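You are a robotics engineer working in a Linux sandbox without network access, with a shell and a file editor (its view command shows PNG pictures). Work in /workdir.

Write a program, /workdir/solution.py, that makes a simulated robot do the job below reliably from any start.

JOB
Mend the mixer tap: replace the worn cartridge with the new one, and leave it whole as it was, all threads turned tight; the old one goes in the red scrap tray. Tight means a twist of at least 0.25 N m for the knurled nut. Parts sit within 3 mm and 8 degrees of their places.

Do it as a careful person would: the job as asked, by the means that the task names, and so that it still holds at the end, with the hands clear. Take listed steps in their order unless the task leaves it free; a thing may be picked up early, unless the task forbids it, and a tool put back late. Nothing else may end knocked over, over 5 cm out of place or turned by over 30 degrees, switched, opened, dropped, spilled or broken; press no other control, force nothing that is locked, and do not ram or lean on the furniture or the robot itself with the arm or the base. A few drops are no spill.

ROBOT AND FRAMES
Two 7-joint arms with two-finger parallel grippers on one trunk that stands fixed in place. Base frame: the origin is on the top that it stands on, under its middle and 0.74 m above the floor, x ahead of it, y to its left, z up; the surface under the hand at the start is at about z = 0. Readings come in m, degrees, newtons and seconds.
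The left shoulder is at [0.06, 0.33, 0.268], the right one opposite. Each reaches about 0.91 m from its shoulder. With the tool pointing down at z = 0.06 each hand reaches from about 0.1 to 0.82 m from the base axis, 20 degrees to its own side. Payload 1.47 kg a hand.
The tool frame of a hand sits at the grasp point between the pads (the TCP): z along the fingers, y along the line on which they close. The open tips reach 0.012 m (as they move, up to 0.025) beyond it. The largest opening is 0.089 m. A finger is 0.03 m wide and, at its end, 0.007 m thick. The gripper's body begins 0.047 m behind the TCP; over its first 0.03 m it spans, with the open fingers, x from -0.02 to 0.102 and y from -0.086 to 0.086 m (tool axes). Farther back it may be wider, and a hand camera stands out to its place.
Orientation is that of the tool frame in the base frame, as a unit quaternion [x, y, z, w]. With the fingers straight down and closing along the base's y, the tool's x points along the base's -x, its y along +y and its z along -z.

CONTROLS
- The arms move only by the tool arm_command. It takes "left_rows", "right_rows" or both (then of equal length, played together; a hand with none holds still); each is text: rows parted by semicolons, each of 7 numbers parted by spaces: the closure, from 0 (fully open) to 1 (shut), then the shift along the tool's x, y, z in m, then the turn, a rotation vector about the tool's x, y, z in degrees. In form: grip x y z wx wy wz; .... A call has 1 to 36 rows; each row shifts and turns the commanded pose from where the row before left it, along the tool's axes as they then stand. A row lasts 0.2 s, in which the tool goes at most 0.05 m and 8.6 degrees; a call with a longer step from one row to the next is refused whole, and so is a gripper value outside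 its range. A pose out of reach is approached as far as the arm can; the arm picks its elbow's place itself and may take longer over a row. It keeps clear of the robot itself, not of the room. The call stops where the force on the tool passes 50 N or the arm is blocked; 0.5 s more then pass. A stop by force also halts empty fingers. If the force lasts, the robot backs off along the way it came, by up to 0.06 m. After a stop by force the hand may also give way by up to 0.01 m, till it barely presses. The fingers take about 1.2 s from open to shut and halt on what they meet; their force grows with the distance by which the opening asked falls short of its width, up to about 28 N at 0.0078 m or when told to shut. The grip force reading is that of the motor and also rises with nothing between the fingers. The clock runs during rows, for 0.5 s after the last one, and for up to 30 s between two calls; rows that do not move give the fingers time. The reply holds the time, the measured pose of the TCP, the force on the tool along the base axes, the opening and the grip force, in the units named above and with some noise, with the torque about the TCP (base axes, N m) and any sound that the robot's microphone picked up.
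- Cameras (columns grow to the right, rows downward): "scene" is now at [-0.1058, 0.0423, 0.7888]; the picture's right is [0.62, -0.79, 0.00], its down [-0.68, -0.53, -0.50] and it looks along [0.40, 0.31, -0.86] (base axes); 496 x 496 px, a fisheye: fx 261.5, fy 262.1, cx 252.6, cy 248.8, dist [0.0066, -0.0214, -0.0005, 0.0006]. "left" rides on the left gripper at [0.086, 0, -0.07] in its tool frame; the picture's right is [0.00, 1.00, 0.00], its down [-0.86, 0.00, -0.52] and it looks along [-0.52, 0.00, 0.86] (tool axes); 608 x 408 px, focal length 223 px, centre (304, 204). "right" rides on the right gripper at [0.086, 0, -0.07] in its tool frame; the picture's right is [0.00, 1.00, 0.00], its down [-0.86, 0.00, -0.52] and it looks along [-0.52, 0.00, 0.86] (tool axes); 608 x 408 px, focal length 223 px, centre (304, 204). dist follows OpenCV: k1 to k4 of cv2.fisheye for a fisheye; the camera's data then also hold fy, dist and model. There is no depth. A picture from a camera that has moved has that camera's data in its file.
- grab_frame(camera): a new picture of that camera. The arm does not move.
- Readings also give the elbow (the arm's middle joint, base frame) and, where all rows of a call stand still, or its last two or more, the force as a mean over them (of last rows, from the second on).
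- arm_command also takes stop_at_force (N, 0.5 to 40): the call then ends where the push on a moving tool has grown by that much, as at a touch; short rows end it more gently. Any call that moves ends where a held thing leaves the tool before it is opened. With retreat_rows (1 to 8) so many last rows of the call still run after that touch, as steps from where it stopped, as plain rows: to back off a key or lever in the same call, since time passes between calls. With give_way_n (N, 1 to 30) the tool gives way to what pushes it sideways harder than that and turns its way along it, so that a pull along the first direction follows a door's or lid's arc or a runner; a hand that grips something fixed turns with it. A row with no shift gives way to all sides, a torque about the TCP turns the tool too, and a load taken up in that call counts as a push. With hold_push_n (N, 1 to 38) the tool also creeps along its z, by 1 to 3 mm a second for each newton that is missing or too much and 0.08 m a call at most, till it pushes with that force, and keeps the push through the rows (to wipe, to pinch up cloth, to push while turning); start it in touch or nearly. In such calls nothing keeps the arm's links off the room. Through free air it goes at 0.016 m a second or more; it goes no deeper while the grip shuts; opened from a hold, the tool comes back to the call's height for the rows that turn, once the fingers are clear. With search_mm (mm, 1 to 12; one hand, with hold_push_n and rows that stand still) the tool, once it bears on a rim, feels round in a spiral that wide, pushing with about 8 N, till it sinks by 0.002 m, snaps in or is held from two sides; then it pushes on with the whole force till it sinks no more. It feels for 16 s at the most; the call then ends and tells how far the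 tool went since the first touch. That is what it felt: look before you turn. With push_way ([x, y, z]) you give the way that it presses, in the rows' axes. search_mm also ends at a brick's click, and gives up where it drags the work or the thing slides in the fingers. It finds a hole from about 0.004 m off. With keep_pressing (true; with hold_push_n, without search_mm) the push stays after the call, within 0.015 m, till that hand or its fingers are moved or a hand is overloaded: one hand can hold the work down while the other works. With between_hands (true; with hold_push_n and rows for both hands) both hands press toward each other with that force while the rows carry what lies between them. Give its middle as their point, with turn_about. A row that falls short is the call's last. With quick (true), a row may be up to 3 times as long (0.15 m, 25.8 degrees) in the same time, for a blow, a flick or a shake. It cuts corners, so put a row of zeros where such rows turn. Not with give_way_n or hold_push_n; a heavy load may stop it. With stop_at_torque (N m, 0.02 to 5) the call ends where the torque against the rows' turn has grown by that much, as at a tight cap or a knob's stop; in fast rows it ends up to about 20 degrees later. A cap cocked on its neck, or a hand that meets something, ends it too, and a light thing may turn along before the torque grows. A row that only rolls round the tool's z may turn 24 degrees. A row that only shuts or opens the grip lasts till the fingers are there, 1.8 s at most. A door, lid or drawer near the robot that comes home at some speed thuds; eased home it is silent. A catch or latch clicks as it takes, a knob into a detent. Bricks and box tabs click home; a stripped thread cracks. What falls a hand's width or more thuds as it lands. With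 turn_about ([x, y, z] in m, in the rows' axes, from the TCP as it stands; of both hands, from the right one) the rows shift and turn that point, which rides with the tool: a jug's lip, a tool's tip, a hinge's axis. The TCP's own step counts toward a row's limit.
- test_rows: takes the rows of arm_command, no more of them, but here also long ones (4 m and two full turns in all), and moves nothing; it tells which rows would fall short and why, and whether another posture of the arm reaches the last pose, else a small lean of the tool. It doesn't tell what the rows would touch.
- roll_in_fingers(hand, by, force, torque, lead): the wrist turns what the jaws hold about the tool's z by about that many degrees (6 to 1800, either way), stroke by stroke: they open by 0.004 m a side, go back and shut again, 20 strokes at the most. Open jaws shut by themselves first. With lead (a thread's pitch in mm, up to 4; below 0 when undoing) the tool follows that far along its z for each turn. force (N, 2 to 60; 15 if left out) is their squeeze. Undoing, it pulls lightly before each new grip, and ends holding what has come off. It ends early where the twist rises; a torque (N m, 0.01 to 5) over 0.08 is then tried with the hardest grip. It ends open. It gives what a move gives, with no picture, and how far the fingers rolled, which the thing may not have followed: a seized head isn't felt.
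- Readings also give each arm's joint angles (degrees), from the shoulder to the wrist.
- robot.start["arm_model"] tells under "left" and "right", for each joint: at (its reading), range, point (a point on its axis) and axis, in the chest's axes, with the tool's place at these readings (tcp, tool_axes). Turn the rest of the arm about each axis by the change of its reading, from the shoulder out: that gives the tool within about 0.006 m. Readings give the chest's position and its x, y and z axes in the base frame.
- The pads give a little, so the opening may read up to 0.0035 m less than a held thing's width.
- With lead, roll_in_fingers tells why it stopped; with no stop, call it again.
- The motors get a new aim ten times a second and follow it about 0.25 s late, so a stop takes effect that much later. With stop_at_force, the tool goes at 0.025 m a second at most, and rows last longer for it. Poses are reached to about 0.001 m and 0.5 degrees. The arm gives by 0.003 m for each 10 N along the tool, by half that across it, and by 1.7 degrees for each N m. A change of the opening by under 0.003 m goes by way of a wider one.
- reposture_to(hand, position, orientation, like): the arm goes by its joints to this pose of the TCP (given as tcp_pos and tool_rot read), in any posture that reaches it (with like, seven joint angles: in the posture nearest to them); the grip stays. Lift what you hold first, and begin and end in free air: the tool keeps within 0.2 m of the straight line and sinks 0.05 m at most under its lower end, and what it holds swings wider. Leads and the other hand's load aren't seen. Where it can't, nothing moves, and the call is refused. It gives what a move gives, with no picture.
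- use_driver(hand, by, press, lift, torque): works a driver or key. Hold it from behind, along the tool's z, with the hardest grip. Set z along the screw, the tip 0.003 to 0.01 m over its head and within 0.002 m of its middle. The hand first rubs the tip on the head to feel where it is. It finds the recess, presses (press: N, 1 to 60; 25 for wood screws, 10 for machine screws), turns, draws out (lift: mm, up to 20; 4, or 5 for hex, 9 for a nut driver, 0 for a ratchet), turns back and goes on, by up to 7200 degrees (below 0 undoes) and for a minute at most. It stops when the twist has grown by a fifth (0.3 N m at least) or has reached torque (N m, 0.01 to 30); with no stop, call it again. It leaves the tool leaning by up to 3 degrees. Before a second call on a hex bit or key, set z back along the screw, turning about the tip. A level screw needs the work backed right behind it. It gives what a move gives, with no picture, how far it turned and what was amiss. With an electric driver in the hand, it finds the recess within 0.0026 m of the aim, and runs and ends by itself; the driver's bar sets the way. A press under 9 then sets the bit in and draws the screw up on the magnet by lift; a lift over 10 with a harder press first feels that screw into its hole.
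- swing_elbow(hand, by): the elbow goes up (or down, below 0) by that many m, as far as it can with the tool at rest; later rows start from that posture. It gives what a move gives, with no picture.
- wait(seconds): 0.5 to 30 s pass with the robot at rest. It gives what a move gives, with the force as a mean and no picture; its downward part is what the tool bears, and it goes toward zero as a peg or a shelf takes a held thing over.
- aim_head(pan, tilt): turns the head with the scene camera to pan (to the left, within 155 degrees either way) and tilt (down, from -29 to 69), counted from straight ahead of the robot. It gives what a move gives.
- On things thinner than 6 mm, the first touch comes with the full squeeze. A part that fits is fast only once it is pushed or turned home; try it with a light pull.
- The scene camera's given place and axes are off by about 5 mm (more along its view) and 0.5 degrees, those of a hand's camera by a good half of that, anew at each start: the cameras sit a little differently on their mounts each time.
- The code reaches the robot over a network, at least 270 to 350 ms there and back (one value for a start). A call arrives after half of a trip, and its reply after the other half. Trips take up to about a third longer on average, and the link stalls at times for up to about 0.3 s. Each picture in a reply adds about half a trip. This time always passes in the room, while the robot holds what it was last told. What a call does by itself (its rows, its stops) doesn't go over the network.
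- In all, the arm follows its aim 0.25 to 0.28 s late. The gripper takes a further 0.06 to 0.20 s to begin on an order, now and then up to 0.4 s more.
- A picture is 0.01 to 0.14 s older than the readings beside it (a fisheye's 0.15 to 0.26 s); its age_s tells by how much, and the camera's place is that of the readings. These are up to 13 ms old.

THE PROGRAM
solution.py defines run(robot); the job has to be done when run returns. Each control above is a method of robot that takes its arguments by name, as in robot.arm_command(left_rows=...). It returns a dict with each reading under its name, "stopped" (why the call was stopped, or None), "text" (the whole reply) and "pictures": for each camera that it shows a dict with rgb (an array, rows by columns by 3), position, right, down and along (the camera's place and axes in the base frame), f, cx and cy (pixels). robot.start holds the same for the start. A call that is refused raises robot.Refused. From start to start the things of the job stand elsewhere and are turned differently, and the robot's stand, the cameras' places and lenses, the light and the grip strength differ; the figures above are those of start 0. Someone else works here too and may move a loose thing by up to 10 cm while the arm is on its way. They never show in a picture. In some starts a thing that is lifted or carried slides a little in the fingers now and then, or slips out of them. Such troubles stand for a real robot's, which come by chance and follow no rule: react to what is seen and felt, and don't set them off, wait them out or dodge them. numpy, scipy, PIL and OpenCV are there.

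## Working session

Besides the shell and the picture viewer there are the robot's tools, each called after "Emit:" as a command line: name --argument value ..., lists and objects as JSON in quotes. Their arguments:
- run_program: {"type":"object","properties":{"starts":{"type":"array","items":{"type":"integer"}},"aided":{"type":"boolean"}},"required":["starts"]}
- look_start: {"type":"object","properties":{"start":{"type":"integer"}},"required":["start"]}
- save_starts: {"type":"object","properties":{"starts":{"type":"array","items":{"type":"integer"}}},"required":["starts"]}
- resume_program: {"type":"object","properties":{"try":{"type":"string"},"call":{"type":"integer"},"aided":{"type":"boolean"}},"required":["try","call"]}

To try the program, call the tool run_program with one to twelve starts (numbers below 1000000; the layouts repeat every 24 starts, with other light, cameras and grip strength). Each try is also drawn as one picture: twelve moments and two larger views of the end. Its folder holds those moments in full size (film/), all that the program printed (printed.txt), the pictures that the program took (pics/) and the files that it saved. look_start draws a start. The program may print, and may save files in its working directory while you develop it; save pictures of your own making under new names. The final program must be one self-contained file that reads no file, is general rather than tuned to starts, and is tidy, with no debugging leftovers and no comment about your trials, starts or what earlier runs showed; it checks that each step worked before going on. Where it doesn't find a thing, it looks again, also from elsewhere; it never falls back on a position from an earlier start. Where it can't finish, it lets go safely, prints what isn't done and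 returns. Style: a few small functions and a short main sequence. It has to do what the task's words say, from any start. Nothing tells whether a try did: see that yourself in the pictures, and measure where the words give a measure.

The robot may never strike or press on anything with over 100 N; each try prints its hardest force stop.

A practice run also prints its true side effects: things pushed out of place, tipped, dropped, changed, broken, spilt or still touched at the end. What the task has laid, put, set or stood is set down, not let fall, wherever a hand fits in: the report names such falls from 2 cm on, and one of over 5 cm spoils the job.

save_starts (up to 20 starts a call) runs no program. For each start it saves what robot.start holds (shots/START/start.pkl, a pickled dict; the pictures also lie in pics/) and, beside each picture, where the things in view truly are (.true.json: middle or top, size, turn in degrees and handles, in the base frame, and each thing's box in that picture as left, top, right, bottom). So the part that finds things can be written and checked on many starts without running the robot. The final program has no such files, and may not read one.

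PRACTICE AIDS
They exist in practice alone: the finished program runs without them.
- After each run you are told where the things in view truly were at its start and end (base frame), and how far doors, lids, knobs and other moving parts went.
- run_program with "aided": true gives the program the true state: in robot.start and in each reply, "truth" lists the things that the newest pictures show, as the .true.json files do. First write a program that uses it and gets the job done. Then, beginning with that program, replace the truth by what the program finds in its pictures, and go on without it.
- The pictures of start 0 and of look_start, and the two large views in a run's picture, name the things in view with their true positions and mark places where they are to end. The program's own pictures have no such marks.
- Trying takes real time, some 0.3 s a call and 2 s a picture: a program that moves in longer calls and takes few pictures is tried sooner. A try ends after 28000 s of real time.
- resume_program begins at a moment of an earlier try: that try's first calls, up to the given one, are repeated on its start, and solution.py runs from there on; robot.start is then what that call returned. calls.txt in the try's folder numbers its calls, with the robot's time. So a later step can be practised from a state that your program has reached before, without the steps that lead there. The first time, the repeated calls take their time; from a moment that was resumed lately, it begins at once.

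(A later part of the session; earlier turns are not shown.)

```bash
cd /workdir; wc -l src/*.py dev/hook.py; cat src/a_head.py src/c_see.py src/c_shapes.py
```

```text
   61 src/a_head.py
  183 src/b_arm.py
  159 src/c_see.py
   64 src/c_shapes.py
  153 src/d_cell.py
  272 src/e_job.py
  107 dev/hook.py
  999 total
"""Replace the cartridge of a mixer tap and put the tap together again."""
from dataclasses import dataclass, replace
from itertools import product

import cv2
import numpy as np
from scipy.optimize import least_squares
from scipy.spatial.transform import Rotation

UP = np.array([0.0, 0.0, 1.0])
HOVER, HIGH = 0.23, 0.35    # tool heights that clear the tap, and the leaflet too
OPENING = 0.089             # of the fingers
PADS, TIPS = 0.018, 0.024   # how far beyond the TCP the fingers pinch, and where they end
PITCH = 0.0015              # of the nut's thread
STROKE = 240                # degrees that the wrist turns the nut with one grip
TIGHT = 0.25                # N m
CELL, LEVEL = 0.006, 0.015  # steps of the table's map, across and up
GRID = np.stack(np.meshgrid(np.arange(-0.5, 1.1, CELL), np.arange(-1, 1, CELL), 0.0, indexing="ij"), -1)[:, :, 0]


class Failed(Exception):
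    """A step did not work."""


def unit(angle):
    return np.array([np.cos(np.radians(angle)), np.sin(np.radians(angle)), 0.0])


def bearing(v):
    return np.degrees(np.arctan2(v[1], v[0]))


def wrap(angle):
    return (angle + 180) % 360 - 180


def spin(axis, angle):
    return Rotation.from_rotvec(np.multiply(axis, angle), degrees=True).as_matrix()


def at(p, z):
    return np.array([p[0], p[1], z])


def apart(p, q):
    """Horizontal distance."""
    return np.linalg.norm((np.asarray(p) - q)[..., :2], axis=-1)


def cells(points):
    """The rows and columns of the map under the points."""
    return np.int32(np.clip(np.round((points - GRID[0, 0])[..., :2] / CELL), 0, np.subtract(GRID.shape[:2], 1)))


def peaks(values, spacing, count):
    """The points of the map with the highest values above zero, spaced apart."""
    found, values = [], values.copy()
    while len(found) < count and values.max() > 0:
        found.append(GRID.reshape(-1, 3)[values.argmax()])
        values[apart(GRID, found[-1]) < spacing] = 0
    return found

# ---------------------------------------------------------------- seeing

@dataclass(frozen=True, eq=False)
class Shape:
    """The look of a thing: convex pieces, each a colour (or None) and its corners. The first gives the main colour."""
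    pieces: list
    turns: int = 1          # how many turns about the vertical a search has to try
    ground: str = "table"   # the colour around it


@dataclass
class Place:
    """Where a thing is: the middle of its foot, its turn, and how well which shape matched a picture there."""
    p: np.ndarray
    yaw: float = 0.0
    shape: Shape = None
    score: float = 0.0

    def put(self, points):
        return self.p + points @ spin(UP, self.yaw).T


# Ranges of red over blue, of green over both, and the most brightness: logarithms, less those of the table.
COLOURS = {"table": ((-0.3, 0.22), (-0.08, 0.08), 9), "grey": ((0.2, 0.68), (-0.1, 0.1), 9),
           "black": ((0.18, 0.7), (-0.1, 0.1), -0.35), "wood": ((0.6, 1.3), (-0.12, 0.14), 9),
           "brass": ((0.65, 9), (0.12, 9), 9), "red": ((0.55, 9), (-9, -0.12), 9), "blue": ((-9, 0.35), (-9, -0.06), 9)}
SURE = 0.15     # the least score of a match that counts


def within(x, low, high, fringe):
    return np.clip(np.minimum(x - low, high - x) / fringe + 0.5, 0, 1)


def blur(image, sigma):
    return cv2.GaussianBlur(image, (0, 0), sigma)


def edges(image):
    """The strength of the image's edges, and their doubled direction as a vector of that length."""
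    gy, gx = np.gradient(image, axis=(0, 1))
    strength = np.sqrt((gx * gx + gy * gy).sum(2, keepdims=True)) + 1e-6
    return strength, np.dstack([(gx * gx - gy * gy).sum(2), 2 * (gx * gy).sum(2)]) / strength


def summit(scores):
    """The column and row of the highest score, to a fraction of a pixel."""
    row, column = np.unravel_index(scores.argmax(), scores.shape)
    padded = np.pad(scores, 1, "reflect")
    triples = padded[row + 1, column:column + 3], padded[row:row + 3, column + 1]
    return np.add((column, row), [(c - a) / (4 * b - 2 * a - 2 * c + 1e-9) for a, b, c in triples])


class View:
    """A picture with its camera, its edges, and its colours as told against those at some points of the table."""

    def __init__(self, picture, table, mount):
        self.picture = picture
        self.remount(mount)
        rgb = blur(picture["rgb"].astype(np.float32), 0.7)
        strength, direction = edges(rgb / (blur(rgb.mean(2), 8)[..., None] + 15))
        self.edges = direction / (strength + 0.06)
        log = np.log(rgb + 5)
        samples = self.sample(log, table[:, None])[:, 0]
        samples = samples[samples.min(1) > 2.5] if samples.min(1).max() > 2.5 else log.reshape(-1, 3)
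        bluer = samples[np.argsort(samples[:, 0] - samples[:, 2])[:len(samples) // 2 + 1]]
        red, green, blue = np.moveaxis(log - np.median(bluer, 0), 2, 0)
        warm, tint, light = red - blue, green - (red + blue) / 2, (red + green + blue) / 3
        self.off_hue = blur(warm - 3 * tint, 2)
        self.colours = {name: within(warm, *warms, 0.16) * within(tint, *tints, 0.06) * within(light, -9, lightest, 0.4)
                        for name, (warms, tints, lightest) in COLOURS.items()}

    def remount(self, mount):
        """Correct the camera's given pose by a shift and a turn in its own axes."""
        axes = np.column_stack([self.picture[k] for k in ("right", "down", "along")])
        self.eye = self.picture["position"] + axes @ mount[:3]
        self.axes = axes @ Rotation.from_rotvec(mount[3:]).as_matrix()

    def project(self, points):
        camera = self.picture
        d = (points - self.eye) @ self.axes
        if camera.get("model") == "fisheye":
            r = np.hypot(d[..., :1], d[..., 1:2]) + 1e-9
            angle = np.arctan2(r, d[..., 2:])
            scale = angle * np.polyval([*camera["dist"][::-1], 1], np.minimum(angle, 1.2)**2) / r
        else:
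            scale = 1 / np.maximum(d[..., 2:], 1e-4)
        return d[..., :2] * scale * [camera["f"], camera.get("fy", camera["f"])] + [camera["cx"], camera["cy"]]

    def sample(self, image, points):
        """The image's values at a grid of points in space; zero outside the picture."""
        return cv2.remap(image, self.project(points).astype(np.float32), None, cv2.INTER_LINEAR)

    def sketch(self, place):
        """Draw the shape at its place: the drawing's corner in the picture, its pieces' colours, and their masks."""
        pieces = sorted(((colour, place.put(corners)) for colour, corners in place.shape.pieces),
                        key=lambda piece: (piece[1][:, 2].max(), -np.linalg.norm(piece[1].mean(0) - self.eye)))
        outlines = [np.clip(self.project(corners), -100, 700) for _, corners in pieces]
        corner = np.floor(np.concatenate(outlines).min(0)).astype(int) - 5
        size = np.ceil(np.concatenate(outlines).max(0)).astype(int) + 6 - corner
        zoom = int(np.clip(250 / size.max(), 1, 4))
        canvas = np.zeros(size[::-1] * zoom, np.uint8)
        for k, outline in enumerate(outlines, 1):
            hull = cv2.convexHull(np.int32(((outline - corner + 0.5) * zoom - 0.5) * 16))
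            cv2.fillConvexPoly(canvas, hull, k, shift=4)
        masks = [cv2.resize(np.float32(canvas == k), size, interpolation=cv2.INTER_AREA) for k in range(len(pieces) + 1)]
        return corner, [place.shape.ground] + [colour for colour, _ in pieces], np.dstack(masks)

    def match(self, place, slack, soft=0.6):
        """Slide the shape from its place by up to slack pixels to where it fits best; the score is 1 at most."""
        corner, colours, masks = self.sketch(place)

        def slide(image, weights):
            shift = np.column_stack([np.eye(2), slack - corner])
            window = cv2.warpAffine(image, shift, np.add(masks.shape[1::-1], 2 * slack), flags=cv2.INTER_NEAREST)
            return cv2.matchTemplate(window, weights, cv2.TM_CCORR)

        strength, direction = edges(masks)
        scores = np.maximum(slide(self.edges, blur(direction, soft) / (strength.sum() + 1)), 0)
        masks[..., 0] *= blur(masks[..., 0], 2.5) < 0.95
        wanted = set(colours) - {None}
        for name in wanted:
            mask = masks[..., [colour == name for colour in colours]].sum(2)
            scores *= ((slide(self.colours[name], mask) + 2) / (mask.sum() + 2) * 0.8 + 0.2)**(2 / len(wanted))
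        middle = place.p + place.shape.pieces[0][1][:, 2].max() * UP
        pixels_per_metre = (self.project(middle + 1e-4 * np.eye(3)[:2]) - self.project(middle)).T / 1e-4
        shift = np.linalg.lstsq(pixels_per_metre, summit(scores) - slack)[0]
        return replace(place, p=place.p + at(shift, 0), score=float(scores.max()))

    def refine(self, place):
        """Improve a rough match, turning it by ever smaller steps."""
        step = 180 / place.shape.turns
        for _ in range(5 if place.shape.turns > 1 else 2):
            yaws = place.yaw + step * np.array([-1, 0, 1] if place.shape.turns > 1 else [0])
            place, step = best(self.match(replace(place, yaw=yaw), 4) for yaw in yaws), step / 2
        return place

    def fit(self, shape, p, slack):
        """The best match of the shape within about slack metres of p."""
        pixels = int(slack * self.picture["f"] / np.linalg.norm(p - self.eye)) + 2
        rough = [self.match(Place(p, yaw, shape), pixels, 1.5) for yaw in np.arange(shape.turns) * 360 / shape.turns]
        return best(self.refine(place) for place in sorted(rough, key=lambda place: -place.score)[:2])

    def search(self, shapes, region, guesses=()):
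        """Match the shapes at the guesses, then where in the region their colour stands out from the table."""
        colour, corners = shapes[0].pieces[0]
        points, size = GRID + corners.mean(0) * UP, np.ptp(corners[:, 1])
        own, table = (self.sample(self.colours[name], points) for name in (colour, "table"))
        promise = blur(own, size / CELL / 3) * blur(table, size / CELL)**2 * region
        found = Place(np.zeros(3))
        for p, shape in product([*guesses, *peaks(promise - 0.02, size, 6)], shapes):
            found = best([found, self.fit(shape, p, 0.6 * size)])
            if found.score > 1.5 * SURE:
                break
        return found


def best(places):
    return max(places, key=lambda place: place.score, default=Place(np.zeros(3)))


# ---------------------------------------------------------------- the things

def circle(radius, centre=(0, 0), arc=(0, 360)):
    return np.array([at(centre, 0) + radius * unit(a) for a in np.linspace(*arc, 25)])


def oblong(x0, x1, y):
    return np.array([[x0, -y, 0], [x1, -y, 0], [x1, y, 0], [x0, y, 0]])


def piece(colour, *layers):
    """The convex piece round some outlines, each at its height."""
    return [(colour, np.concatenate([outline + z * UP for outline, z in layers]))]


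def solid(colour, outline, z0, z1):
    """A prism whose top stands out against its sides."""
    return piece(colour, (outline, z0), (outline, z1)) + piece(colour, (outline, z1 + 1e-4))


def cartridge(colour, stem):
    """Its shapes standing and lying."""
    pieces = solid(colour, circle(0.0175), 0, 0.036) + solid(stem, oblong(-0.0048, 0.0048, 0.0048), 0.051, 0.066)
    neck = piece(None, (circle(0.012), 0.036), (circle(0.012), 0.051))
    lying = [(shade, (corners - 0.028 * UP) @ spin((0, 1, 0), -90) + 0.0175 * UP) for shade, corners in pieces[::2] + neck]
    for shade, arc in ("blue", (-32, 32)), (colour, (32, 148)), ("red", (148, 212)), (colour, (212, 328)):
        sector = np.concatenate([circle(0.0117, arc=arc), circle(0.0057, arc=arc)])
        pieces += piece(shade, (sector, 0.036), (sector, 0.051))
    return Shape(pieces, 18, None), Shape(lying, 18, None)


@dataclass(frozen=True, eq=False)
class Part:
    name: str
    shapes: tuple       # the upright one first
    width: float = 0    # between the fingers
    grip: float = 0     # height of the TCP over its foot when held
    gap: float = 0      # between the fingertips when they press it home,
    top: float = 0      # and how high over its foot they then touch it
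    seat: float = 0     # height of its foot when fitted,
    entry: float = 0    # and when it first meets the tap


DOTS = {"red": np.array([-0.044, -0.0325, 0]), "blue": np.array([0.044, -0.0325, 0])}
BLOCK_TOP = 0.02
TAP = Part("tap", (Shape(
    solid("wood", oblong(-0.06, 0.06, 0.05), 0, BLOCK_TOP) + piece(None, (circle(0.026), 0.02), (circle(0.026), 0.106))
    + piece(None, *((circle(0.011)[:, ::-1] + (x, 0, 0), z) for x, z in ((0.025, 0.057), (0.16, 0.094), (0.185, 0.088))))
    + sum((piece(colour, (circle(0.008, p), BLOCK_TOP + 2e-4)) for colour, p in DOTS.items()), []), 24),))
TRAY = Part("scrap tray", (Shape(solid("red", oblong(-0.065, 0.065, 0.05), 0, 0.03), 24),))
HANDLE = Part("handle", (Shape(
    piece("grey", (circle(0.018), 0), (circle(0.018), 0.018)) + piece("grey", (circle(0.015), 0.022))
    + piece("grey", (oblong(0.016, 0.017, 0.0065), 0.0185), (oblong(0.08, 0.081, 0.007), 0.03)), 36),),
    width=0.036, grip=0.0255, gap=0, top=0.022, seat=0.135, entry=0.149)
DOME = Part("trim dome", (Shape(
    piece("black", (circle(0.027), 0), (circle(0.027), 0.016), (circle(0.022), 0.0235), (circle(0.013), 0.0255))
    + piece(None, (circle(0.013), 0.0256))),),
    width=0.054, grip=0.0255, gap=0.032, top=0.026, seat=0.103, entry=0.149)
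NUT = Part("knurled nut", (Shape(solid("brass", circle(0.024), 0, 0.0143) + piece(None, (circle(0.0123), 0.0145))),),
           width=0.048, grip=0.025, gap=0.032, top=0.016, seat=0.105, entry=0.149)
NEW = Part("new cartridge", cartridge("grey", "brass"), width=0.024, grip=0.063, gap=0, top=0.069, seat=0.08, entry=0.113)
WORN = replace(NEW, name="worn cartridge", shapes=cartridge("wood", None))
```

```bash
cd /workdir; cat src/b_arm.py src/d_cell.py
```

```text
# ---------------------------------------------------------------- moving

@dataclass
class Hold:
    """How a part sits in the fingers."""
    part: Part
    yaw: float      # its turn from the hand's heading
    pitch: float    # the hand's pitch at which it is upright
    drop: float     # from the pads down to its foot


class Slipped(Failed):
    """The held part has left the fingers above that place."""

    def __init__(self, part, place):
        super().__init__(f"the {part.name} slipped from the fingers")
        self.place = place


class Arm:
    """One arm. The hand's heading is the bearing of its camera side, and a pitch raises that side."""

    def __init__(self, robot, side):
        model = robot.start["arm_model"][side]
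        self.robot, self.side, self.reply = robot, side, robot.start
        self.shoulder = np.add(model["point"][0], robot.start["chest position"])
        self.mirror = np.sign(model["axis"][0][2])
        self.grip, self.hold, self.parked = 0.0, None, False

    def read(self, name):
        return self.reply[f"{self.side}_{name}"]

    @property
    def pos(self):
        return np.array(self.read("tcp_pos"))

    @property
    def rot(self):
        return Rotation.from_quat(self.read("tool_rot")).as_matrix()

    @property
    def heading(self):
        return bearing(self.rot[:, 1]) + 90

    def outward(self, p):
        return bearing(p - self.shoulder)

    def turn(self, p, heading):
        """The wrist's roll from the middle of its range."""
        return wrap(heading - self.outward(p))

    def wrist(self, p, fingers):
        """The wrist's reach and height from the shoulder, with the TCP at p and the fingers pointing that way."""
        out = unit(self.outward(p))
        across = out - fingers * (out @ fingers)
        wrist = p - self.shoulder - 0.247 * fingers - 0.076 * across / np.linalg.norm(across)
        return wrist @ out, wrist[2]

    def overreach(self, p, fingers):
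        reach, height = self.wrist(p, fingers)
        return max(0, 0.06 - reach, 0.145 - np.hypot(reach, height), np.hypot(reach, height) - 0.635)

    def lean(self, p):
        """The least lean of the fingers away from the shoulder with which the hand gets to p."""
        side = unit(self.outward(p) - 90)
        return next((a for a in sorted(range(-40, 50), key=abs) if not self.overreach(p, spin(side, a) @ -UP)), 60)

    def aim(self, p, heading, pitch=0):
        """The hand's axes at p: so pitched, or else as nearly straight down as the arm allows."""
        axis, angle = (heading, pitch) if pitch else (self.outward(p), self.lean(p))
        return spin(unit(axis - 90), angle) @ spin(UP, heading) @ np.diag([1.0, -1.0, -1.0])

    def rows(self, poses, step, turn=8.0):
        """Rows through the poses, the last steps ever shorter."""
        p0, r0, rows = self.pos, self.rot, []
        for k, (p, r) in enumerate(poses):
            twist = Rotation.from_matrix(r0.T @ r).as_rotvec(degrees=True)
            n = int(max(np.linalg.norm(p - p0) / step, np.linalg.norm(twist) / turn)) + 1
            marks = np.append(np.arange(n), [n - 0.4, n - 0.1, n] if k == len(poses) - 1 else n) / n
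            rows += [[*((r0 @ spin(twist, a)).T @ (p - p0) * (b - a)), *(twist * (b - a))]
                     for a, b in zip(marks, marks[1:])]
            p0, r0 = p, r
        return rows

    def text(self, rows):
        return {f"{self.side}_rows": "; ".join(" ".join(f"{v:.5f}" for v in (self.grip, *row)) for row in rows)}

    def call(self, control, **arguments):
        try:
            self.reply = getattr(self.robot, control)(**arguments)
        except self.robot.Refused as refusal:
            raise Failed(f"the {self.side} arm refuses: {refusal}") from None
        if self.hold and self.read("width") < 0.006:
            hold, self.hold = self.hold, None
            raise Slipped(hold.part, Place(at(self.pos, 0), self.heading + hold.yaw, hold.part.shapes[0]))
        return self.reply["stopped"]

    def play(self, rows, **options):
        """Play rows; tell why they stopped, if they did."""
        for k in range(0, len(rows), 36):
            if self.call("arm_command", **self.text(rows[k:k + 36]), **options):
                break
        return self.reply["stopped"]

    def nudge(self, forward=0.0, roll=0.0, **options):
        """Make one small step along and about the tool's axis, and come to rest."""
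        return self.play([[0, 0, forward, 0, 0, roll]] + [[0] * 6] * 2, **options)

    def fingers(self, gap):
        self.grip = float(np.clip(1 - gap / OPENING, 0, 1))
        self.play([[0] * 6])

    def roll(self, angle, step=24.0, lead=0.0, **options):
        """Turn about the tool's axis, clockwise from above, advancing by lead a turn."""
        n = int(abs(angle) / (step + 1e-6)) + 1
        return self.play([[0, 0, lead * angle / 360 / n, 0, 0, angle / n]] * n, **options)

    def reaches(self, poses):
        return f"{self.side} hand would fall short" not in self.robot.test_rows(**self.text(self.rows(poses, 4, 180)))

    def follow(self, poses, step=0.035):
        stopped = self.play(self.rows(poses, step))
        if stopped or np.linalg.norm(self.pos - poses[-1][0]) > 0.015:
            raise Failed(f"the {self.side} hand did not get through: {stopped or 'out of reach'}")

    def settle(self, p, r):
        """Go to a pose close by, exactly."""
        for _ in range(3):
            if np.linalg.norm(self.pos - p) < 0.0005 and np.linalg.norm(self.rot - r) < 0.015:
                break
            self.follow([(p, r)], 0.02)

    def feel(self, p, force):
        """Go slowly toward p; tell whether the hand touched something on the way."""
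        return bool(self.play(self.rows([(p, self.rot)], 0.005), stop_at_force=force))

    def rise(self, z):
        if self.pos[2] < z - 0.005:
            p = at(self.pos, z)
            self.follow([(p, self.aim(p, self.heading))])

    def swing(self, p, r, joints):
        self.call("reposture_to", hand=self.side, position=p.tolist(),
                  orientation=Rotation.from_matrix(r).as_quat().tolist(), like=[float(j) for j in joints])

    def unfold(self, p, heading):
        """Go by the joints to p, with the elbow up in the arm's own plane."""
        upper, fore, r = 0.2977, 0.3512, self.aim(p, heading)
        reach, height = self.wrist(p, r[:, 2])
        d = np.clip(np.hypot(reach, height), 0.1, 0.64)
        lift = np.degrees(np.arctan2(reach, height) - np.arccos((upper**2 + d**2 - fore**2) / (2 * upper * d))) - 10
        bend = 203 - np.degrees(np.arccos((upper**2 + fore**2 - d**2) / (2 * upper * fore)))
        self.swing(p, r, [self.mirror * self.outward(p), lift, 0, bend, 0,
                          180 - lift - bend - self.lean(p), -self.mirror * self.turn(p, heading)])
        self.parked = False

    def park(self):
        """Stand upright over the shoulder, out of the way of the other arm and the head camera."""
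        if not self.parked:
            self.rise(HIGH)
            out = self.outward(self.pos)
            p = self.shoulder + 0.12 * unit(out) + 0.86 * UP
            self.swing(p, self.aim(p, out, 175), [self.mirror * out, -9, 0, 49, 0, -35, 0])
            self.parked = True

    def route(self, p, r, z):
        """Poses up to z, straight across and down to the pose, with the wrist's roll kept in its range."""
        start, poses = self.pos, []
        first, last = self.turn(start, self.heading), self.turn(p, bearing(r[:, 1]) + 90)
        if apart(p, start) > 0.01 or abs(last - first) > 5:
            for k in np.linspace(0, 1, 2 + int(apart(p, start) / 0.08 + abs(last - first) / 90)):
                q = at(start + k * (p - start), max(z, start[2] + k * (p[2] - start[2])))
                poses.append((q, self.aim(q, self.outward(q) + first + k * (last - first))))
        return poses + [(p, r)]

    def travel(self, p, r, z):
        if not self.parked and self.reaches(self.route(p, r, z)):
            return self.follow(self.route(p, r, z))
        self.rise(HIGH)
        self.unfold(at(p, HIGH), bearing(r[:, 1]) + 90)
        self.follow([(p, r)])


# ---------------------------------------------------------------- finding things, and room among them

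HAND = np.array([*product((-0.015, 0.015), (-0.035, 0.035), (0, TIPS)), *product([0], (-0.07, 0.07), [-0.025]),
                 *product((-0.02, 0.04, 0.1), (-0.086, -0.04, 0, 0.04, 0.086), [-0.047]), (0.115, 0, -0.07),
                 *product((-0.05, 0.05), (-0.05, 0.05), (-0.12, -0.18, -0.25))])


class Cell:
    """The robot and what it knows: where it has seen the bare table, and where the things are."""

    def __init__(self, robot):
        self.robot, self.arms = robot, [Arm(robot, side) for side in ("left", "right")]
        self.mounts = {camera: np.zeros(6) for camera in ("left", "right", "scene")}
        self.table, self.bare = apart(GRID, 0) < 0.3, np.zeros(GRID.shape[:2], bool)
        self.places, self.hints, self.fitter = {}, {}, None

    @property
    def tap(self):
        return self.places[TAP]

    def look(self, camera):
        picture = self.robot.grab_frame(camera=camera)["pictures"][camera]
        view = View(picture, GRID[self.table][::7], self.mounts[camera])
        self.bare |= (view.sample(view.colours["table"], GRID) > 0.7) & (apart(GRID, view.eye) < 1.5 * view.eye[2])
        return view

    def room(self, ignore=None):
        """For each level of height and each cell, the distance to what reaches up to there. The unknown is tall."""
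        known = np.zeros(GRID.shape[:2], np.float32)
        for part, place in self.places.items():
            for _, corners in place.shape.pieces:
                corners = place.put(corners)
                top = 0.001 if part is ignore else corners[:, 2].max()
                known = np.maximum(known, cv2.fillConvexPoly(0 * known, cv2.convexHull(cells(corners)[:, ::-1].copy()), top))
        unknown = np.uint8(~(self.bare & self.table) & (cv2.dilate(known, np.ones((11, 11))) == 0))
        heights = known + cv2.morphologyEx(unknown, cv2.MORPH_OPEN, np.ones((4, 4)))
        return np.array([cv2.distanceTransform(np.uint8(heights < max(z - 0.005, 0.002)), cv2.DIST_L2, 5) * CELL
                         for z in np.arange(0, HOVER - 0.03, LEVEL)])

    def awkward(self, points, arms):
        """How far the points lie outside the region in which these arms work at ease."""
        return sum(np.maximum(0, (0.22 if arms == [arm] else 0.28) - apart(points, arm.shoulder))
                   + (arm in arms) * np.maximum(0, apart(points, arm.shoulder) - 0.6) for arm in self.arms)

    def arm_for(self, p, wanted=None):
        return min(self.arms, key=lambda arm: apart(p, arm.shoulder) + 10 * self.awkward(p, [arm]) - 0.5 * (arm is wanted))

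    def travel(self, arm, p, r):
        """Move one hand to a pose, high where it passes anything tall, with the other arm parked."""
        for other in self.arms:
            if other is not arm:
                other.park()
        room = self.room()[-1][tuple(cells(np.linspace(arm.pos, p, 30)).T)]
        arm.travel(p, r, HOVER if room.min() > min(0.1, room[0] - 0.02, room[-1] - 0.02) else HIGH)

    def easiest(self, arm, options, part):
        """Of some (drawback, position, axes), the pose that the arm reaches with the most room round the hand."""
        room = self.room(ignore=part)

        def cost(option):
            drawback, p, r = option
            hand = p + HAND @ r.T
            clear = room[np.clip(np.int32(hand[:, 2] / LEVEL), 0, len(room) - 1), *cells(hand).T]
            return (drawback + np.maximum(0, 0.035 - clear).sum() + 10 * arm.overreach(p, r[:, 2])
                    + strain(arm.turn(p, bearing(r[:, 1]) + 90)))

        poses = [(p, r) for _, p, r in sorted(options, key=cost)[:6]]
        return next((pose for pose in poses if not arm.parked and arm.reaches(arm.route(*pose, HOVER))), poses[0])

    def survey(self):
        """Map the table with the head camera, and note where the tap and the tray seem to be."""
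        for arm in self.arms:
            arm.park()
        views = []
        for pan in 0, -60, 60:
            self.robot.aim_head(pan=pan, tilt=69)
            views.append(self.look("scene"))
        self.bare &= np.any([view.sample(view.off_hue - 0.12, GRID) < 0 for view in views], 0)
        sure = cv2.morphologyEx(np.uint8(self.bare), cv2.MORPH_OPEN, np.ones((9, 9)))
        outlines, _ = cv2.findContours(sure, cv2.RETR_EXTERNAL, cv2.CHAIN_APPROX_NONE)
        corners = cv2.boxPoints(cv2.minAreaRect(max(outlines, key=cv2.contourArea)))
        self.table = cv2.fillConvexPoly(0 * sure, np.int32(corners), 1) > 0
        for foot, radius in [(np.zeros(3), 0.08)] + [(arm.shoulder, 0.06) for arm in self.arms]:
            self.table &= apart(GRID, foot) > radius
        for part in TAP, TRAY:
            found = [view.search(part.shapes, self.table) for view in views]
            self.hints[part] = [place.p for place in sorted(found, key=lambda place: -place.score) if place.score]

    def find(self, part, holder=None):
        """Look for a thing on the table: where it was or seemed to be, then from ever farther around."""
        targets = [at(self.places[part].p, 0)] if part in self.places else list(self.hints.get(part, [self.tap.p] if self.places else []))
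        targets += sorted(peaks(self.room()[0] - 0.06, 0.2, 14), key=lambda p: apart(p, targets[0] if targets else 0))
        for _ in range(20):
            if not targets:
                break
            target = targets.pop(0)
            arm = holder or self.arm_for(target, self.fitter)
            cost = apart(GRID, target) + 5 * np.maximum(0, 0.14 - self.room()[-1]) + 2 * self.awkward(GRID, [arm])
            spot = at(GRID.reshape(-1, 3)[cost.argmin()], HOVER)
            turn = arm.turn(spot, bearing(target - spot)) % 180 - 90 if apart(target, spot) > 0.04 else 0
            if not arm.hold:
                arm.fingers(OPENING)
            try:
                self.travel(arm, spot, arm.aim(spot, arm.outward(spot) + turn))
            except Slipped:
                raise
            except Failed:
                continue
            place = self.look(arm.side).search(part.shapes, apart(GRID, spot) < 0.35, [target])
            if place.score > SURE:
                if apart(place.p, target) < 0.12:
                    self.places[part] = place
                    return place
                targets.insert(0, place.p)
        raise Failed(f"the {part.name} is nowhere to be seen")

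    def measure_tap(self):
        """Fix the tap's place, and the mount of the hand's camera with it, from the dots seen from several sides."""
        rough = self.find(TAP)
        self.fitter = arm = self.arm_for(rough.p)
        seen = []
        for y, (turn, z) in product((-0.06, -0.03, -0.1), ((120, HOVER), (40, HIGH), (-40, HOVER), (-120, HIGH))):
            if len(seen) >= 7 and turn == 120:
                break
            p = rough.put(np.array([0, y, z]))
            self.travel(arm, p, arm.aim(p, arm.outward(p) + turn))
            view = self.look(arm.side)
            block = view.refine(view.match(rough, 15))
            for colour, centre in DOTS.items():
                dot = view.fit(Shape(piece(colour, (circle(0.008), BLOCK_TOP)), 1, "wood"), block.put(centre), 0.008)
                if dot.score > 2 * SURE:
                    seen.append((view, centre + BLOCK_TOP * UP, view.project(dot.p + BLOCK_TOP * UP)))

        def misfit(x):
            tap = Place(at(x[:2], 0), x[2])
            for view, _, _ in seen:
                view.remount(x[3:])
            return np.concatenate([view.project(tap.put(point)) - pixel for view, point, pixel in seen] + [40 * x[3:]])

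        fit = least_squares(misfit, [*rough.p[:2], rough.yaw, *np.zeros(6)], loss="soft_l1", f_scale=0.3, x_scale="jac")
        if len(seen) < 5 or np.median(np.abs(fit.fun)) > 0.5:
            raise Failed("the tap cannot be measured")
        self.mounts[arm.side] = fit.x[3:]
        self.places[TAP] = replace(rough, p=at(fit.x[:2], 0), yaw=fit.x[2])
        for part in WORN, NUT, DOME, HANDLE:
            self.places[part] = Place(at(self.tap.p, part.seat), self.tap.yaw, part.shapes[0])


def strain(turn):
    """The drawback of a roll of the wrist near the end of its range."""
    return 0.01 * (turn / 140)**4 + (abs(turn) > 166)
```

```bash
cd /workdir; cat src/e_job.py dev/hook.py
```

```text
# ---------------------------------------------------------------- handling

def on_tap(place):
    return place.p[2] > 0.05


def grasps(cell, arm, part, place):
    """The (drawback, position, axes) of the ways to take the part."""
    lying = place.shape is not part.shapes[0]
    if lying:
        ways = [(place.yaw, -25), (place.yaw + 180, 60)]
    elif part is HANDLE:
        ways = [(place.yaw, 0), (place.yaw + 180, 0)]
    else:
        ways = [(arm.outward(place.p) + turn, 0) for turn in range(-165, 166, 15)]
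    pinch = place.p + (0.0175 if lying else part.grip - PADS) * UP
    for heading, pitch in ways:
        r = arm.aim(pinch + PADS * UP, heading, pitch)
        p = pinch - PADS * r[:, 2]
        tips = p + np.array([*product((-0.015, 0.015), (-0.035, 0.035), [TIPS])]) @ r.T
        later = strain(cell.fitter.turn(cell.tap.p, heading + cell.tap.yaw - place.yaw)) if part in (NEW, HANDLE) else 0
        yield later + 0.2 * abs(r[2, 1]), p + max(0, place.p[2] + 0.001 - tips[:, 2].min()) * UP, r


def approach(cell, arm, part):
    """Bring the open fingers over the part, look at it once more, and give the pose in which to take it."""
    for _ in range(4):
        place = cell.places[part]
        p, r = cell.easiest(arm, grasps(cell, arm, part, place), part)
        above = p - 0.04 * r[:, 2] + max(0, part.top - part.grip) * UP
        cell.travel(arm, above, r)
        if on_tap(place):
            return p, r
        cell.places[part] = seen = cell.look(arm.side).fit(place.shape, place.p, 0.015)
        if seen.score < SURE:
            cell.places[part] = place
            raise Failed(f"the {part.name} is not where it was")
        turned = wrap(seen.yaw - place.yaw) if part is HANDLE or place.shape is not part.shapes[0] else 0
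        if abs(turned) < 15 and abs(wrap(seen.yaw - place.yaw)) < 45:
            return seen.p + spin(UP, turned) @ (p - place.p), spin(UP, turned) @ r
    raise Failed(f"the {part.name} cannot be made out")


def pick(cell, arm, part):
    """Take the part from where it was last found, and lift it."""
    arm.fingers(part.width + 0.032)
    p, r = approach(cell, arm, part)
    arm.settle(p + (arm.pos - p) @ r[:, 2] * r[:, 2], r)
    if arm.feel(p, 5) and np.linalg.norm(arm.pos - p) > 0.003:
        raise Failed(f"the fingers met something beside the {part.name}")
    arm.settle(p, r)
    arm.fingers(0)
    place = cell.places[part]
    lying = place.shape is not part.shapes[0]
    axis = r.T @ (unit(place.yaw) if lying else UP)
    if abs(arm.read("width") - part.width) > (0.013 if lying or abs(axis[2]) < 0.99 else 0.003):
        raise Failed(f"the fingers did not get the {part.name}")
    pitch = np.degrees(np.arctan2(axis[0], -axis[2]))
    arm.hold = Hold(part, place.yaw - arm.heading, pitch if abs(axis[2]) < 0.9999 else 0, 0.028 if lying else part.grip - PADS)
    if part is NUT and on_tap(place):
        unscrew(cell, arm)
    del cell.places[part]
    arm.follow([(arm.pos + max(0.03, on_tap(place) * (part.entry + 0.008 - place.p[2])) * UP, arm.rot)], 0.01)
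    arm.rise(HOVER)


def release(cell, arm, p):
    """Let go of the part, which stands at p, and draw back."""
    hold, arm.hold = arm.hold, None
    if hold:
        cell.places[hold.part] = Place(p, arm.heading + hold.yaw, hold.part.shapes[0])
    arm.fingers(arm.read("width") + 0.02)
    if arm.pos[2] < HOVER - 0.02:
        arm.follow([(arm.pos - 0.04 * arm.rot[:, 2], arm.rot)], 0.02)
    arm.rise(HOVER)


def set_down(cell, arm, spots):
    """Stand the held part on the handiest of the spots."""
    hold, options = arm.hold, []
    for (rank, spot), turn in product(enumerate(spots), range(-150, 151, 15)):
        pinch = spot + hold.drop * UP
        r = arm.aim(pinch + PADS * UP, arm.outward(spot) + turn, hold.pitch)
        options.append((0.02 * rank + 0.2 * abs(r[2, 1]), pinch - PADS * r[:, 2], r))
    p, r = cell.easiest(arm, options, hold.part)
    cell.travel(arm, p + 0.035 * UP, r)
    if not arm.feel(p - 0.015 * UP, 3) or arm.pos[2] > p[2] + 0.025:
        raise Failed(f"the {hold.part.name} does not come to stand")
    release(cell, arm, at(p + PADS * r[:, 2], 0))


def lay_aside(cell, arm, next_arm):
    """Stand the held part where the table is free, near the tap and in reach of the arm that will take it."""
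    merit = 2 + 6 * np.minimum(cell.room()[0], 0.13) - apart(GRID, cell.tap.p) - 5 * cell.awkward(GRID, [arm, next_arm])
    set_down(cell, arm, peaks(merit, 0.08, 8))


def take(cell, part, wanted):
    """Get the part upright into the wanted hand, by way of the table where that hand cannot take it so."""
    for _ in range(4):
        place = cell.places[part] if on_tap(cell.places[part]) else cell.find(part)
        arm = cell.arm_for(place.p, wanted)
        pick(cell, arm, part)
        if arm is wanted and not arm.hold.pitch:
            return
        lay_aside(cell, arm, wanted)
    raise Failed(f"the {part.name} cannot be taken upright")


def regrip(cell, arm, turn):
    """Take the nut afresh, with the wrist at that turn and the fingertips clear of the tap's shoulder."""
    p, hold = at(cell.tap.p, NUT.seat + NUT.grip + 0.003), arm.hold
    arm.hold = None
    arm.fingers(NUT.width + 0.012)
    arm.roll(arm.turn(p, arm.heading) - turn)
    arm.settle(p, arm.aim(p, arm.outward(p) + turn))
    arm.fingers(0)
    arm.hold = hold


def unscrew(cell, arm):
    """Turn the nut till it follows a light pull."""
    for _ in range(12):
        z = arm.pos[2]
        arm.nudge(forward=-0.003)
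        if arm.pos[2] > z + 0.002:
            return
        regrip(cell, arm, -STROKE / 2)
        arm.roll(-STROKE, 20, 2 * PITCH)
    raise Failed("the nut does not come off")


def screw_on(cell, arm):
    """Run the nut down till it bears, then tighten it in small steps."""
    for _ in range(12):
        regrip(cell, arm, STROKE / 2)
        if arm.roll(STROKE, 8, 2 * PITCH, stop_at_torque=0.12):
            twists = [0]
            while len(twists) < 12 and twists[-1] < 1.6 * TIGHT:
                arm.nudge(roll=1.2)
                twists.append(arm.read("ft_torque")[2])
            if max(twists) > 1.25 * TIGHT:
                return
    raise Failed("the nut does not get tight")


def insert(cell, arm):
    """Lower the held part onto the tap, feeling round, and turning it to and fro if it is keyed."""
    part, keyed = arm.hold.part, arm.hold.part in (NEW, HANDLE)
    goal = at(cell.tap.p, part.seat + part.grip + (3 * PITCH if part is NUT else 0))
    r = arm.aim(goal, cell.tap.yaw - arm.hold.yaw if keyed else arm.outward(goal))
    above = at(goal, part.entry + part.grip + 0.012)
    cell.travel(arm, above, r)
    arm.settle(above, r)

    def sunk():
        arm.feel(at(arm.pos, goal[2] - 0.003), 5)
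        return arm.pos[2] < goal[2] + 0.0015

    for sway in 0, 0, 8, 20, 35:
        if sunk():
            return
        arm.nudge(hold_push_n=8, search_mm=4)
        for angle in (sway, -2 * sway, sway) if keyed and sway else ():
            if sunk():
                return
            arm.roll(angle, 2, hold_push_n=5, stop_at_torque=0.15)
    if not engaged(cell, arm):
        raise Failed(f"the {part.name} does not go on")


def engaged(cell, arm):
    """Whether the held part is so far down on the tap that it will stay there."""
    part = arm.hold.part
    return apart(arm.pos, cell.tap.p) < 0.01 and arm.pos[2] - part.grip < part.seat + 0.011


def press_home(cell, part):
    """Press on the part with the fingertips; note and give how far over its seat it sits, if it is on the tap."""
    arm, yaw = cell.fitter, cell.places[part].yaw
    home = at(cell.tap.p, part.seat + part.top + TIPS)
    r = arm.aim(home, min(yaw - 90, yaw + 90, key=lambda heading: abs(arm.turn(home, heading))))
    above = home + (part.entry - part.seat + 0.008) * UP
    arm.fingers(part.gap)
    cell.travel(arm, above, r)
    arm.settle(above, r)
    proud = arm.pos[2] - home[2] if arm.feel(home - 0.003 * UP, 10) else np.inf
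    arm.rise(HOVER)
    p = at(home, part.seat + proud) if proud < np.inf else at(cell.places[part].p, 0)
    cell.places[part] = Place(p, yaw, part.shapes[0])
    return proud


# ---------------------------------------------------------------- the job

def inspect(cell, part):
    cell.survey()
    cell.measure_tap()
    cell.find(part)


def remove(cell, part):
    if on_tap(cell.places[part]):
        take(cell, part, cell.fitter)
        lay_aside(cell, cell.fitter, cell.fitter)
    cell.find(part)


def scrap(cell, part):
    arm = cell.arm_for(cell.find(TRAY).p, cell.fitter)
    take(cell, part, arm)
    set_down(cell, arm, [cell.find(TRAY, arm).p + 0.004 * UP])
    tray = cell.find(TRAY)
    if (np.abs((cell.find(part).p - tray.p) @ spin(UP, tray.yaw))[:2] > (0.055, 0.04)).any():
        raise Failed(f"the {part.name} is not in the tray")


def fit(cell, part):
    arm = cell.fitter
    take(cell, part, arm)
    insert(cell, arm)
    if part is NUT:
        screw_on(cell, arm)
    release(cell, arm, at(cell.tap.p, part.seat))
    if abs(press_home(cell, part)) > 0.002:
        raise Failed(f"the {part.name} does not sit on its seat")


def free_hands(cell):
    """Leave what a hand holds on the tap or the table, and draw the hands back."""
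    for arm in cell.arms:
        if arm.hold and not engaged(cell, arm):
            arm.follow([(at(arm.pos, max(HOVER, arm.pos[2])), arm.rot)], 0.015)
            lay_aside(cell, arm, arm)
        elif arm.pos[2] < HOVER - 0.005:
            release(cell, arm, at(arm.pos, arm.pos[2] - arm.hold.part.grip) if arm.hold else None)


def attempt(cell, step, part):
    """Do a step, beginning again from where things then are if it goes wrong; tell whether it got done."""
    lost = False
    for _ in range(8):
        try:
            free_hands(cell)
            if lost and apart(cell.places[part].p, cell.tap.p) < 0.1:
                press_home(cell, part)
            lost = False
            step(cell, part)
            return True
        except Slipped as slip:
            cell.places[part], lost = slip.place, True
            print(f"{step.__name__} {part.name}: {slip}")
        except Failed as failure:
            print(f"{step.__name__} {part.name}: {failure}")
    return False


def withdraw(cell, _):
    for arm in cell.arms:
        arm.park()


def run(robot):
    cell = Cell(robot)
    steps = [(inspect, NEW), (remove, HANDLE), (remove, DOME), (remove, NUT), (scrap, WORN),
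             (fit, NEW), (fit, NUT), (fit, DOME), (fit, HANDLE)]
    while steps and attempt(cell, *steps[0]):
        steps.pop(0)
    attempt(cell, withdraw, steps[0][1] if steps else TAP)
    print("Not done: " + ", ".join(f"{step.__name__} {part.name}" for step, part in steps) if steps else "The tap is mended.")


# ======== development logging only
import builtins, os, pickle, sys, time, traceback
np.set_printoptions(suppress=True, linewidth=220, precision=4)
SUMMARY, SEEN, LAST, NLOOK, CLOCK = [], {}, {}, [0], [0]
TNAME = {'handle': 'tap handle', 'scrap tray': 'scrap'}
def log(*a):
    with open('log.txt', 'a') as f: builtins.print('%6.1f' % CLOCK[0], *a, file=f)
def print(*a):
    log('PRINT', *a); SUMMARY.append('%d:' % CLOCK[0] + ' '.join(map(str, a))[:150])
def true_place(part):
    t = SEEN.get(TNAME.get(part.name, part.name))
    if part is TAP: return TRUE_TAP[0], None
    if not t: return None, None
    if part is TRAY: return Place(at(t['top'], 0), t['yaw']), t
    return Place(at(np.array(t['centre']) - (0.0315 * unit(t['yaw']) if part is HANDLE else 0), t['foot_top_z'][0]), t['yaw']), t
TRUE_TAP = [None]
def versus(part, place):
    q, t = true_place(part)
    if q is None: return 'score %.2f at %s (no truth)' % (place.score, place.p)
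    fresh = t is None or t in LAST.get('truth', [])
    return 'score %.2f shape %s at %s err %s yaw %.1f%s%s' % (place.score, part.shapes.index(place.shape) if place.shape in part.shapes else None, place.p,
        np.round((place.p - q.p)[:2] * 1e3, 1), wrap(place.yaw - q.yaw), ' tilt %s' % t['tilt'] if t and t.get('tilt') else '', '' if fresh else ' STALE')
class Proxy:
    def __init__(s, robot): s.robot = robot; s.start = robot.start; s.Refused = robot.Refused
    def __getattr__(s, name):
        def f(**k):
            r = getattr(s.robot, name)(**k)
            CLOCK[0] = r.get('t', CLOCK[0])
            if name == 'grab_frame':
                LAST.clear(); LAST.update(r)
                for t in r.get('truth', []): SEEN[t['name']] = t
            elif name == 'test_rows':
                if any('fall short' in x for x in r): log('  test_rows short', [str(v)[:150] for x, v in r.items() if 'fall short' in x])
            elif name != 'aim_head':
                side = k.get('hand') or ('left' if 'left_rows' in k else 'right'); g = lambda n: r.get(side + '_' + n)
                heard = [l for l in r['text'].split('\n') if l.startswith(('heard', 'the ' + side))]
                R = Rotation.from_quat(g('tool_rot')).as_matrix()
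                log('  ', sys._getframe(2).f_back.f_code.co_name if name == 'arm_command' else name, side[0], g('tcp_pos'), 'h %.1f lean %.1f' % (bearing(R[:, 1]) + 90, np.degrees(np.arccos(-R[2, 2]))),
                    'F', g('mean force') or g('contact_force'), 'T', g('ft_torque'), 'w', g('width'), 'J', np.int32(g('joint angles')), *heard, (r['stopped'] or '')[:75])
                if 'crack' in r['text']: SUMMARY.append('CRACK')
            return r
        return f
_look = Cell.look
def look(self, camera, tag=None):
    view = _look(self, camera); NLOOK[0] += 1; tag = tag or sys._getframe(1).f_code.co_name
    arm = [a for a in self.arms if a.side == camera] or self.arms
    os.makedirs('data', exist_ok=True)
    pickle.dump(dict(P=view.picture, truth=LAST.get('truth', []), seen=dict(SEEN), tag=tag, side=arm[0].side, pos=arm[0].pos, rot=arm[0].rot, width=arm[0].read('width'),
                     mount=self.mounts[camera], part=CURRENT[0] and CURRENT[0].name), open('data/%03d_%s.pkl' % (NLOOK[0], tag), 'wb'))
    log('LOOK', NLOOK[0], tag)
    return view
Cell.look = look
CURRENT = [None]
def traced(owner, name, after=None, before=None):
    f = getattr(owner, name) if owner else globals()[name]
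    def g(*a, **k):
        if before: before(*a, **k)
        r = f(*a, **k)
        if after: after(r, *a, **k)
        return r
    g.__name__ = name
    setattr(owner, name, g) if owner else globals().__setitem__(name, g)
def setcur(c, part, *a): CURRENT[0] = part
DEPTH = [0]
def b_search(*a): DEPTH[0] = 1
def a_search(r, v, shapes, *a):
    DEPTH[0] = 0; part = [p for p in (TAP, TRAY, HANDLE, DOME, NUT, NEW, WORN) if p.shapes is shapes][0]; log('SEARCH', part.name, versus(part, r))
def a_fit(r, v, shape, *a):
    if not DEPTH[0]: log('FIT', versus(CURRENT[0], r) if shape in CURRENT[0].shapes and shape.ground != 'wood' else 'dot %.2f' % r.score)
traced(View, 'search', a_search, b_search); traced(View, 'fit', a_fit)
traced(Cell, 'find', None, setcur)
def a_tap(r, c):
    log('TAP', versus(TAP, c.tap), 'fitter', c.fitter.side, 'mount', np.round(c.mounts[c.fitter.side] * 1e3, 1))
    if TRUE_TAP[0]: SUMMARY.append('tap err %s %.1f' % (np.round((c.tap.p - TRUE_TAP[0].p)[:2] * 1e3, 1), wrap(c.tap.yaw - TRUE_TAP[0].yaw)))
traced(Cell, 'measure_tap', a_tap)
def b_survey_search(c):
    pass
def in_hand(c, arm, *a):
    if 'truth' not in c.robot.start: return
    CURRENT[0] = arm.hold.part; bare = c.bare.copy(); look(c, arm.side, 'held'); c.bare = bare
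    q, t = true_place(arm.hold.part)
    if t: log('HELD', arm.hold.part.name, 'in tool', np.round(arm.rot.T @ (q.p - arm.pos) * 1e3, 1), 'centre', np.round(arm.rot.T @ (t['centre'] - arm.pos) * 1e3, 1), 'yaw err %.1f' % wrap(arm.heading + arm.hold.yaw - q.yaw), 'tilt', t['tilt'], 'pitch %.1f' % arm.hold.pitch)
traced(None, 'set_down', None, in_hand); traced(None, 'insert', None, in_hand)
traced(None, 'pick', None, lambda c, arm, part: (setcur(c, part), log('PICK', part.name, arm.side)))
def a_press(r, c, part):
    log('PRESS', part.name, 'proud %.1f' % (r * 1e3))
    if 'truth' in c.robot.start: look(c, c.fitter.side, 'pressed'); log('TRUE', true_place(part)[1])
traced(None, 'press_home', a_press)
def a_step(r, c, step, part):
    log('STEP', step.__name__, part.name, r)
    room = c.room(); cv2.imwrite('room.png', np.uint8(np.clip(np.dstack([room[0], room[5], room[-1]]) * 2500 + 40 * c.table[..., None], 0, 255)))
traced(None, 'attempt', a_step)
_run = run
def run(robot):
    for t in robot.start.get('truth', []): SEEN[t['name']] = t
    class Lazy:
        def __getitem__(s, k): return Place(at(SEEN['trim dome']['centre'], 0), SEEN['tap handle']['yaw']) if s.v is None and 'trim dome' in SEEN and 'tap handle' in SEEN else s.v
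        v = None
    global TRUE_TAP
    TRUE_TAP = Lazy()
    traced(Cell, 'measure_tap', lambda r, c: setattr(TRUE_TAP, 'v', TRUE_TAP[0]))
    t0 = time.process_time()
    try: _run(Proxy(robot))
    except Exception: log(traceback.format_exc()); SUMMARY.append(traceback.format_exc()[-400:])
    builtins.print(SUMMARY, 'cpu %d' % (time.process_time() - t0))
```

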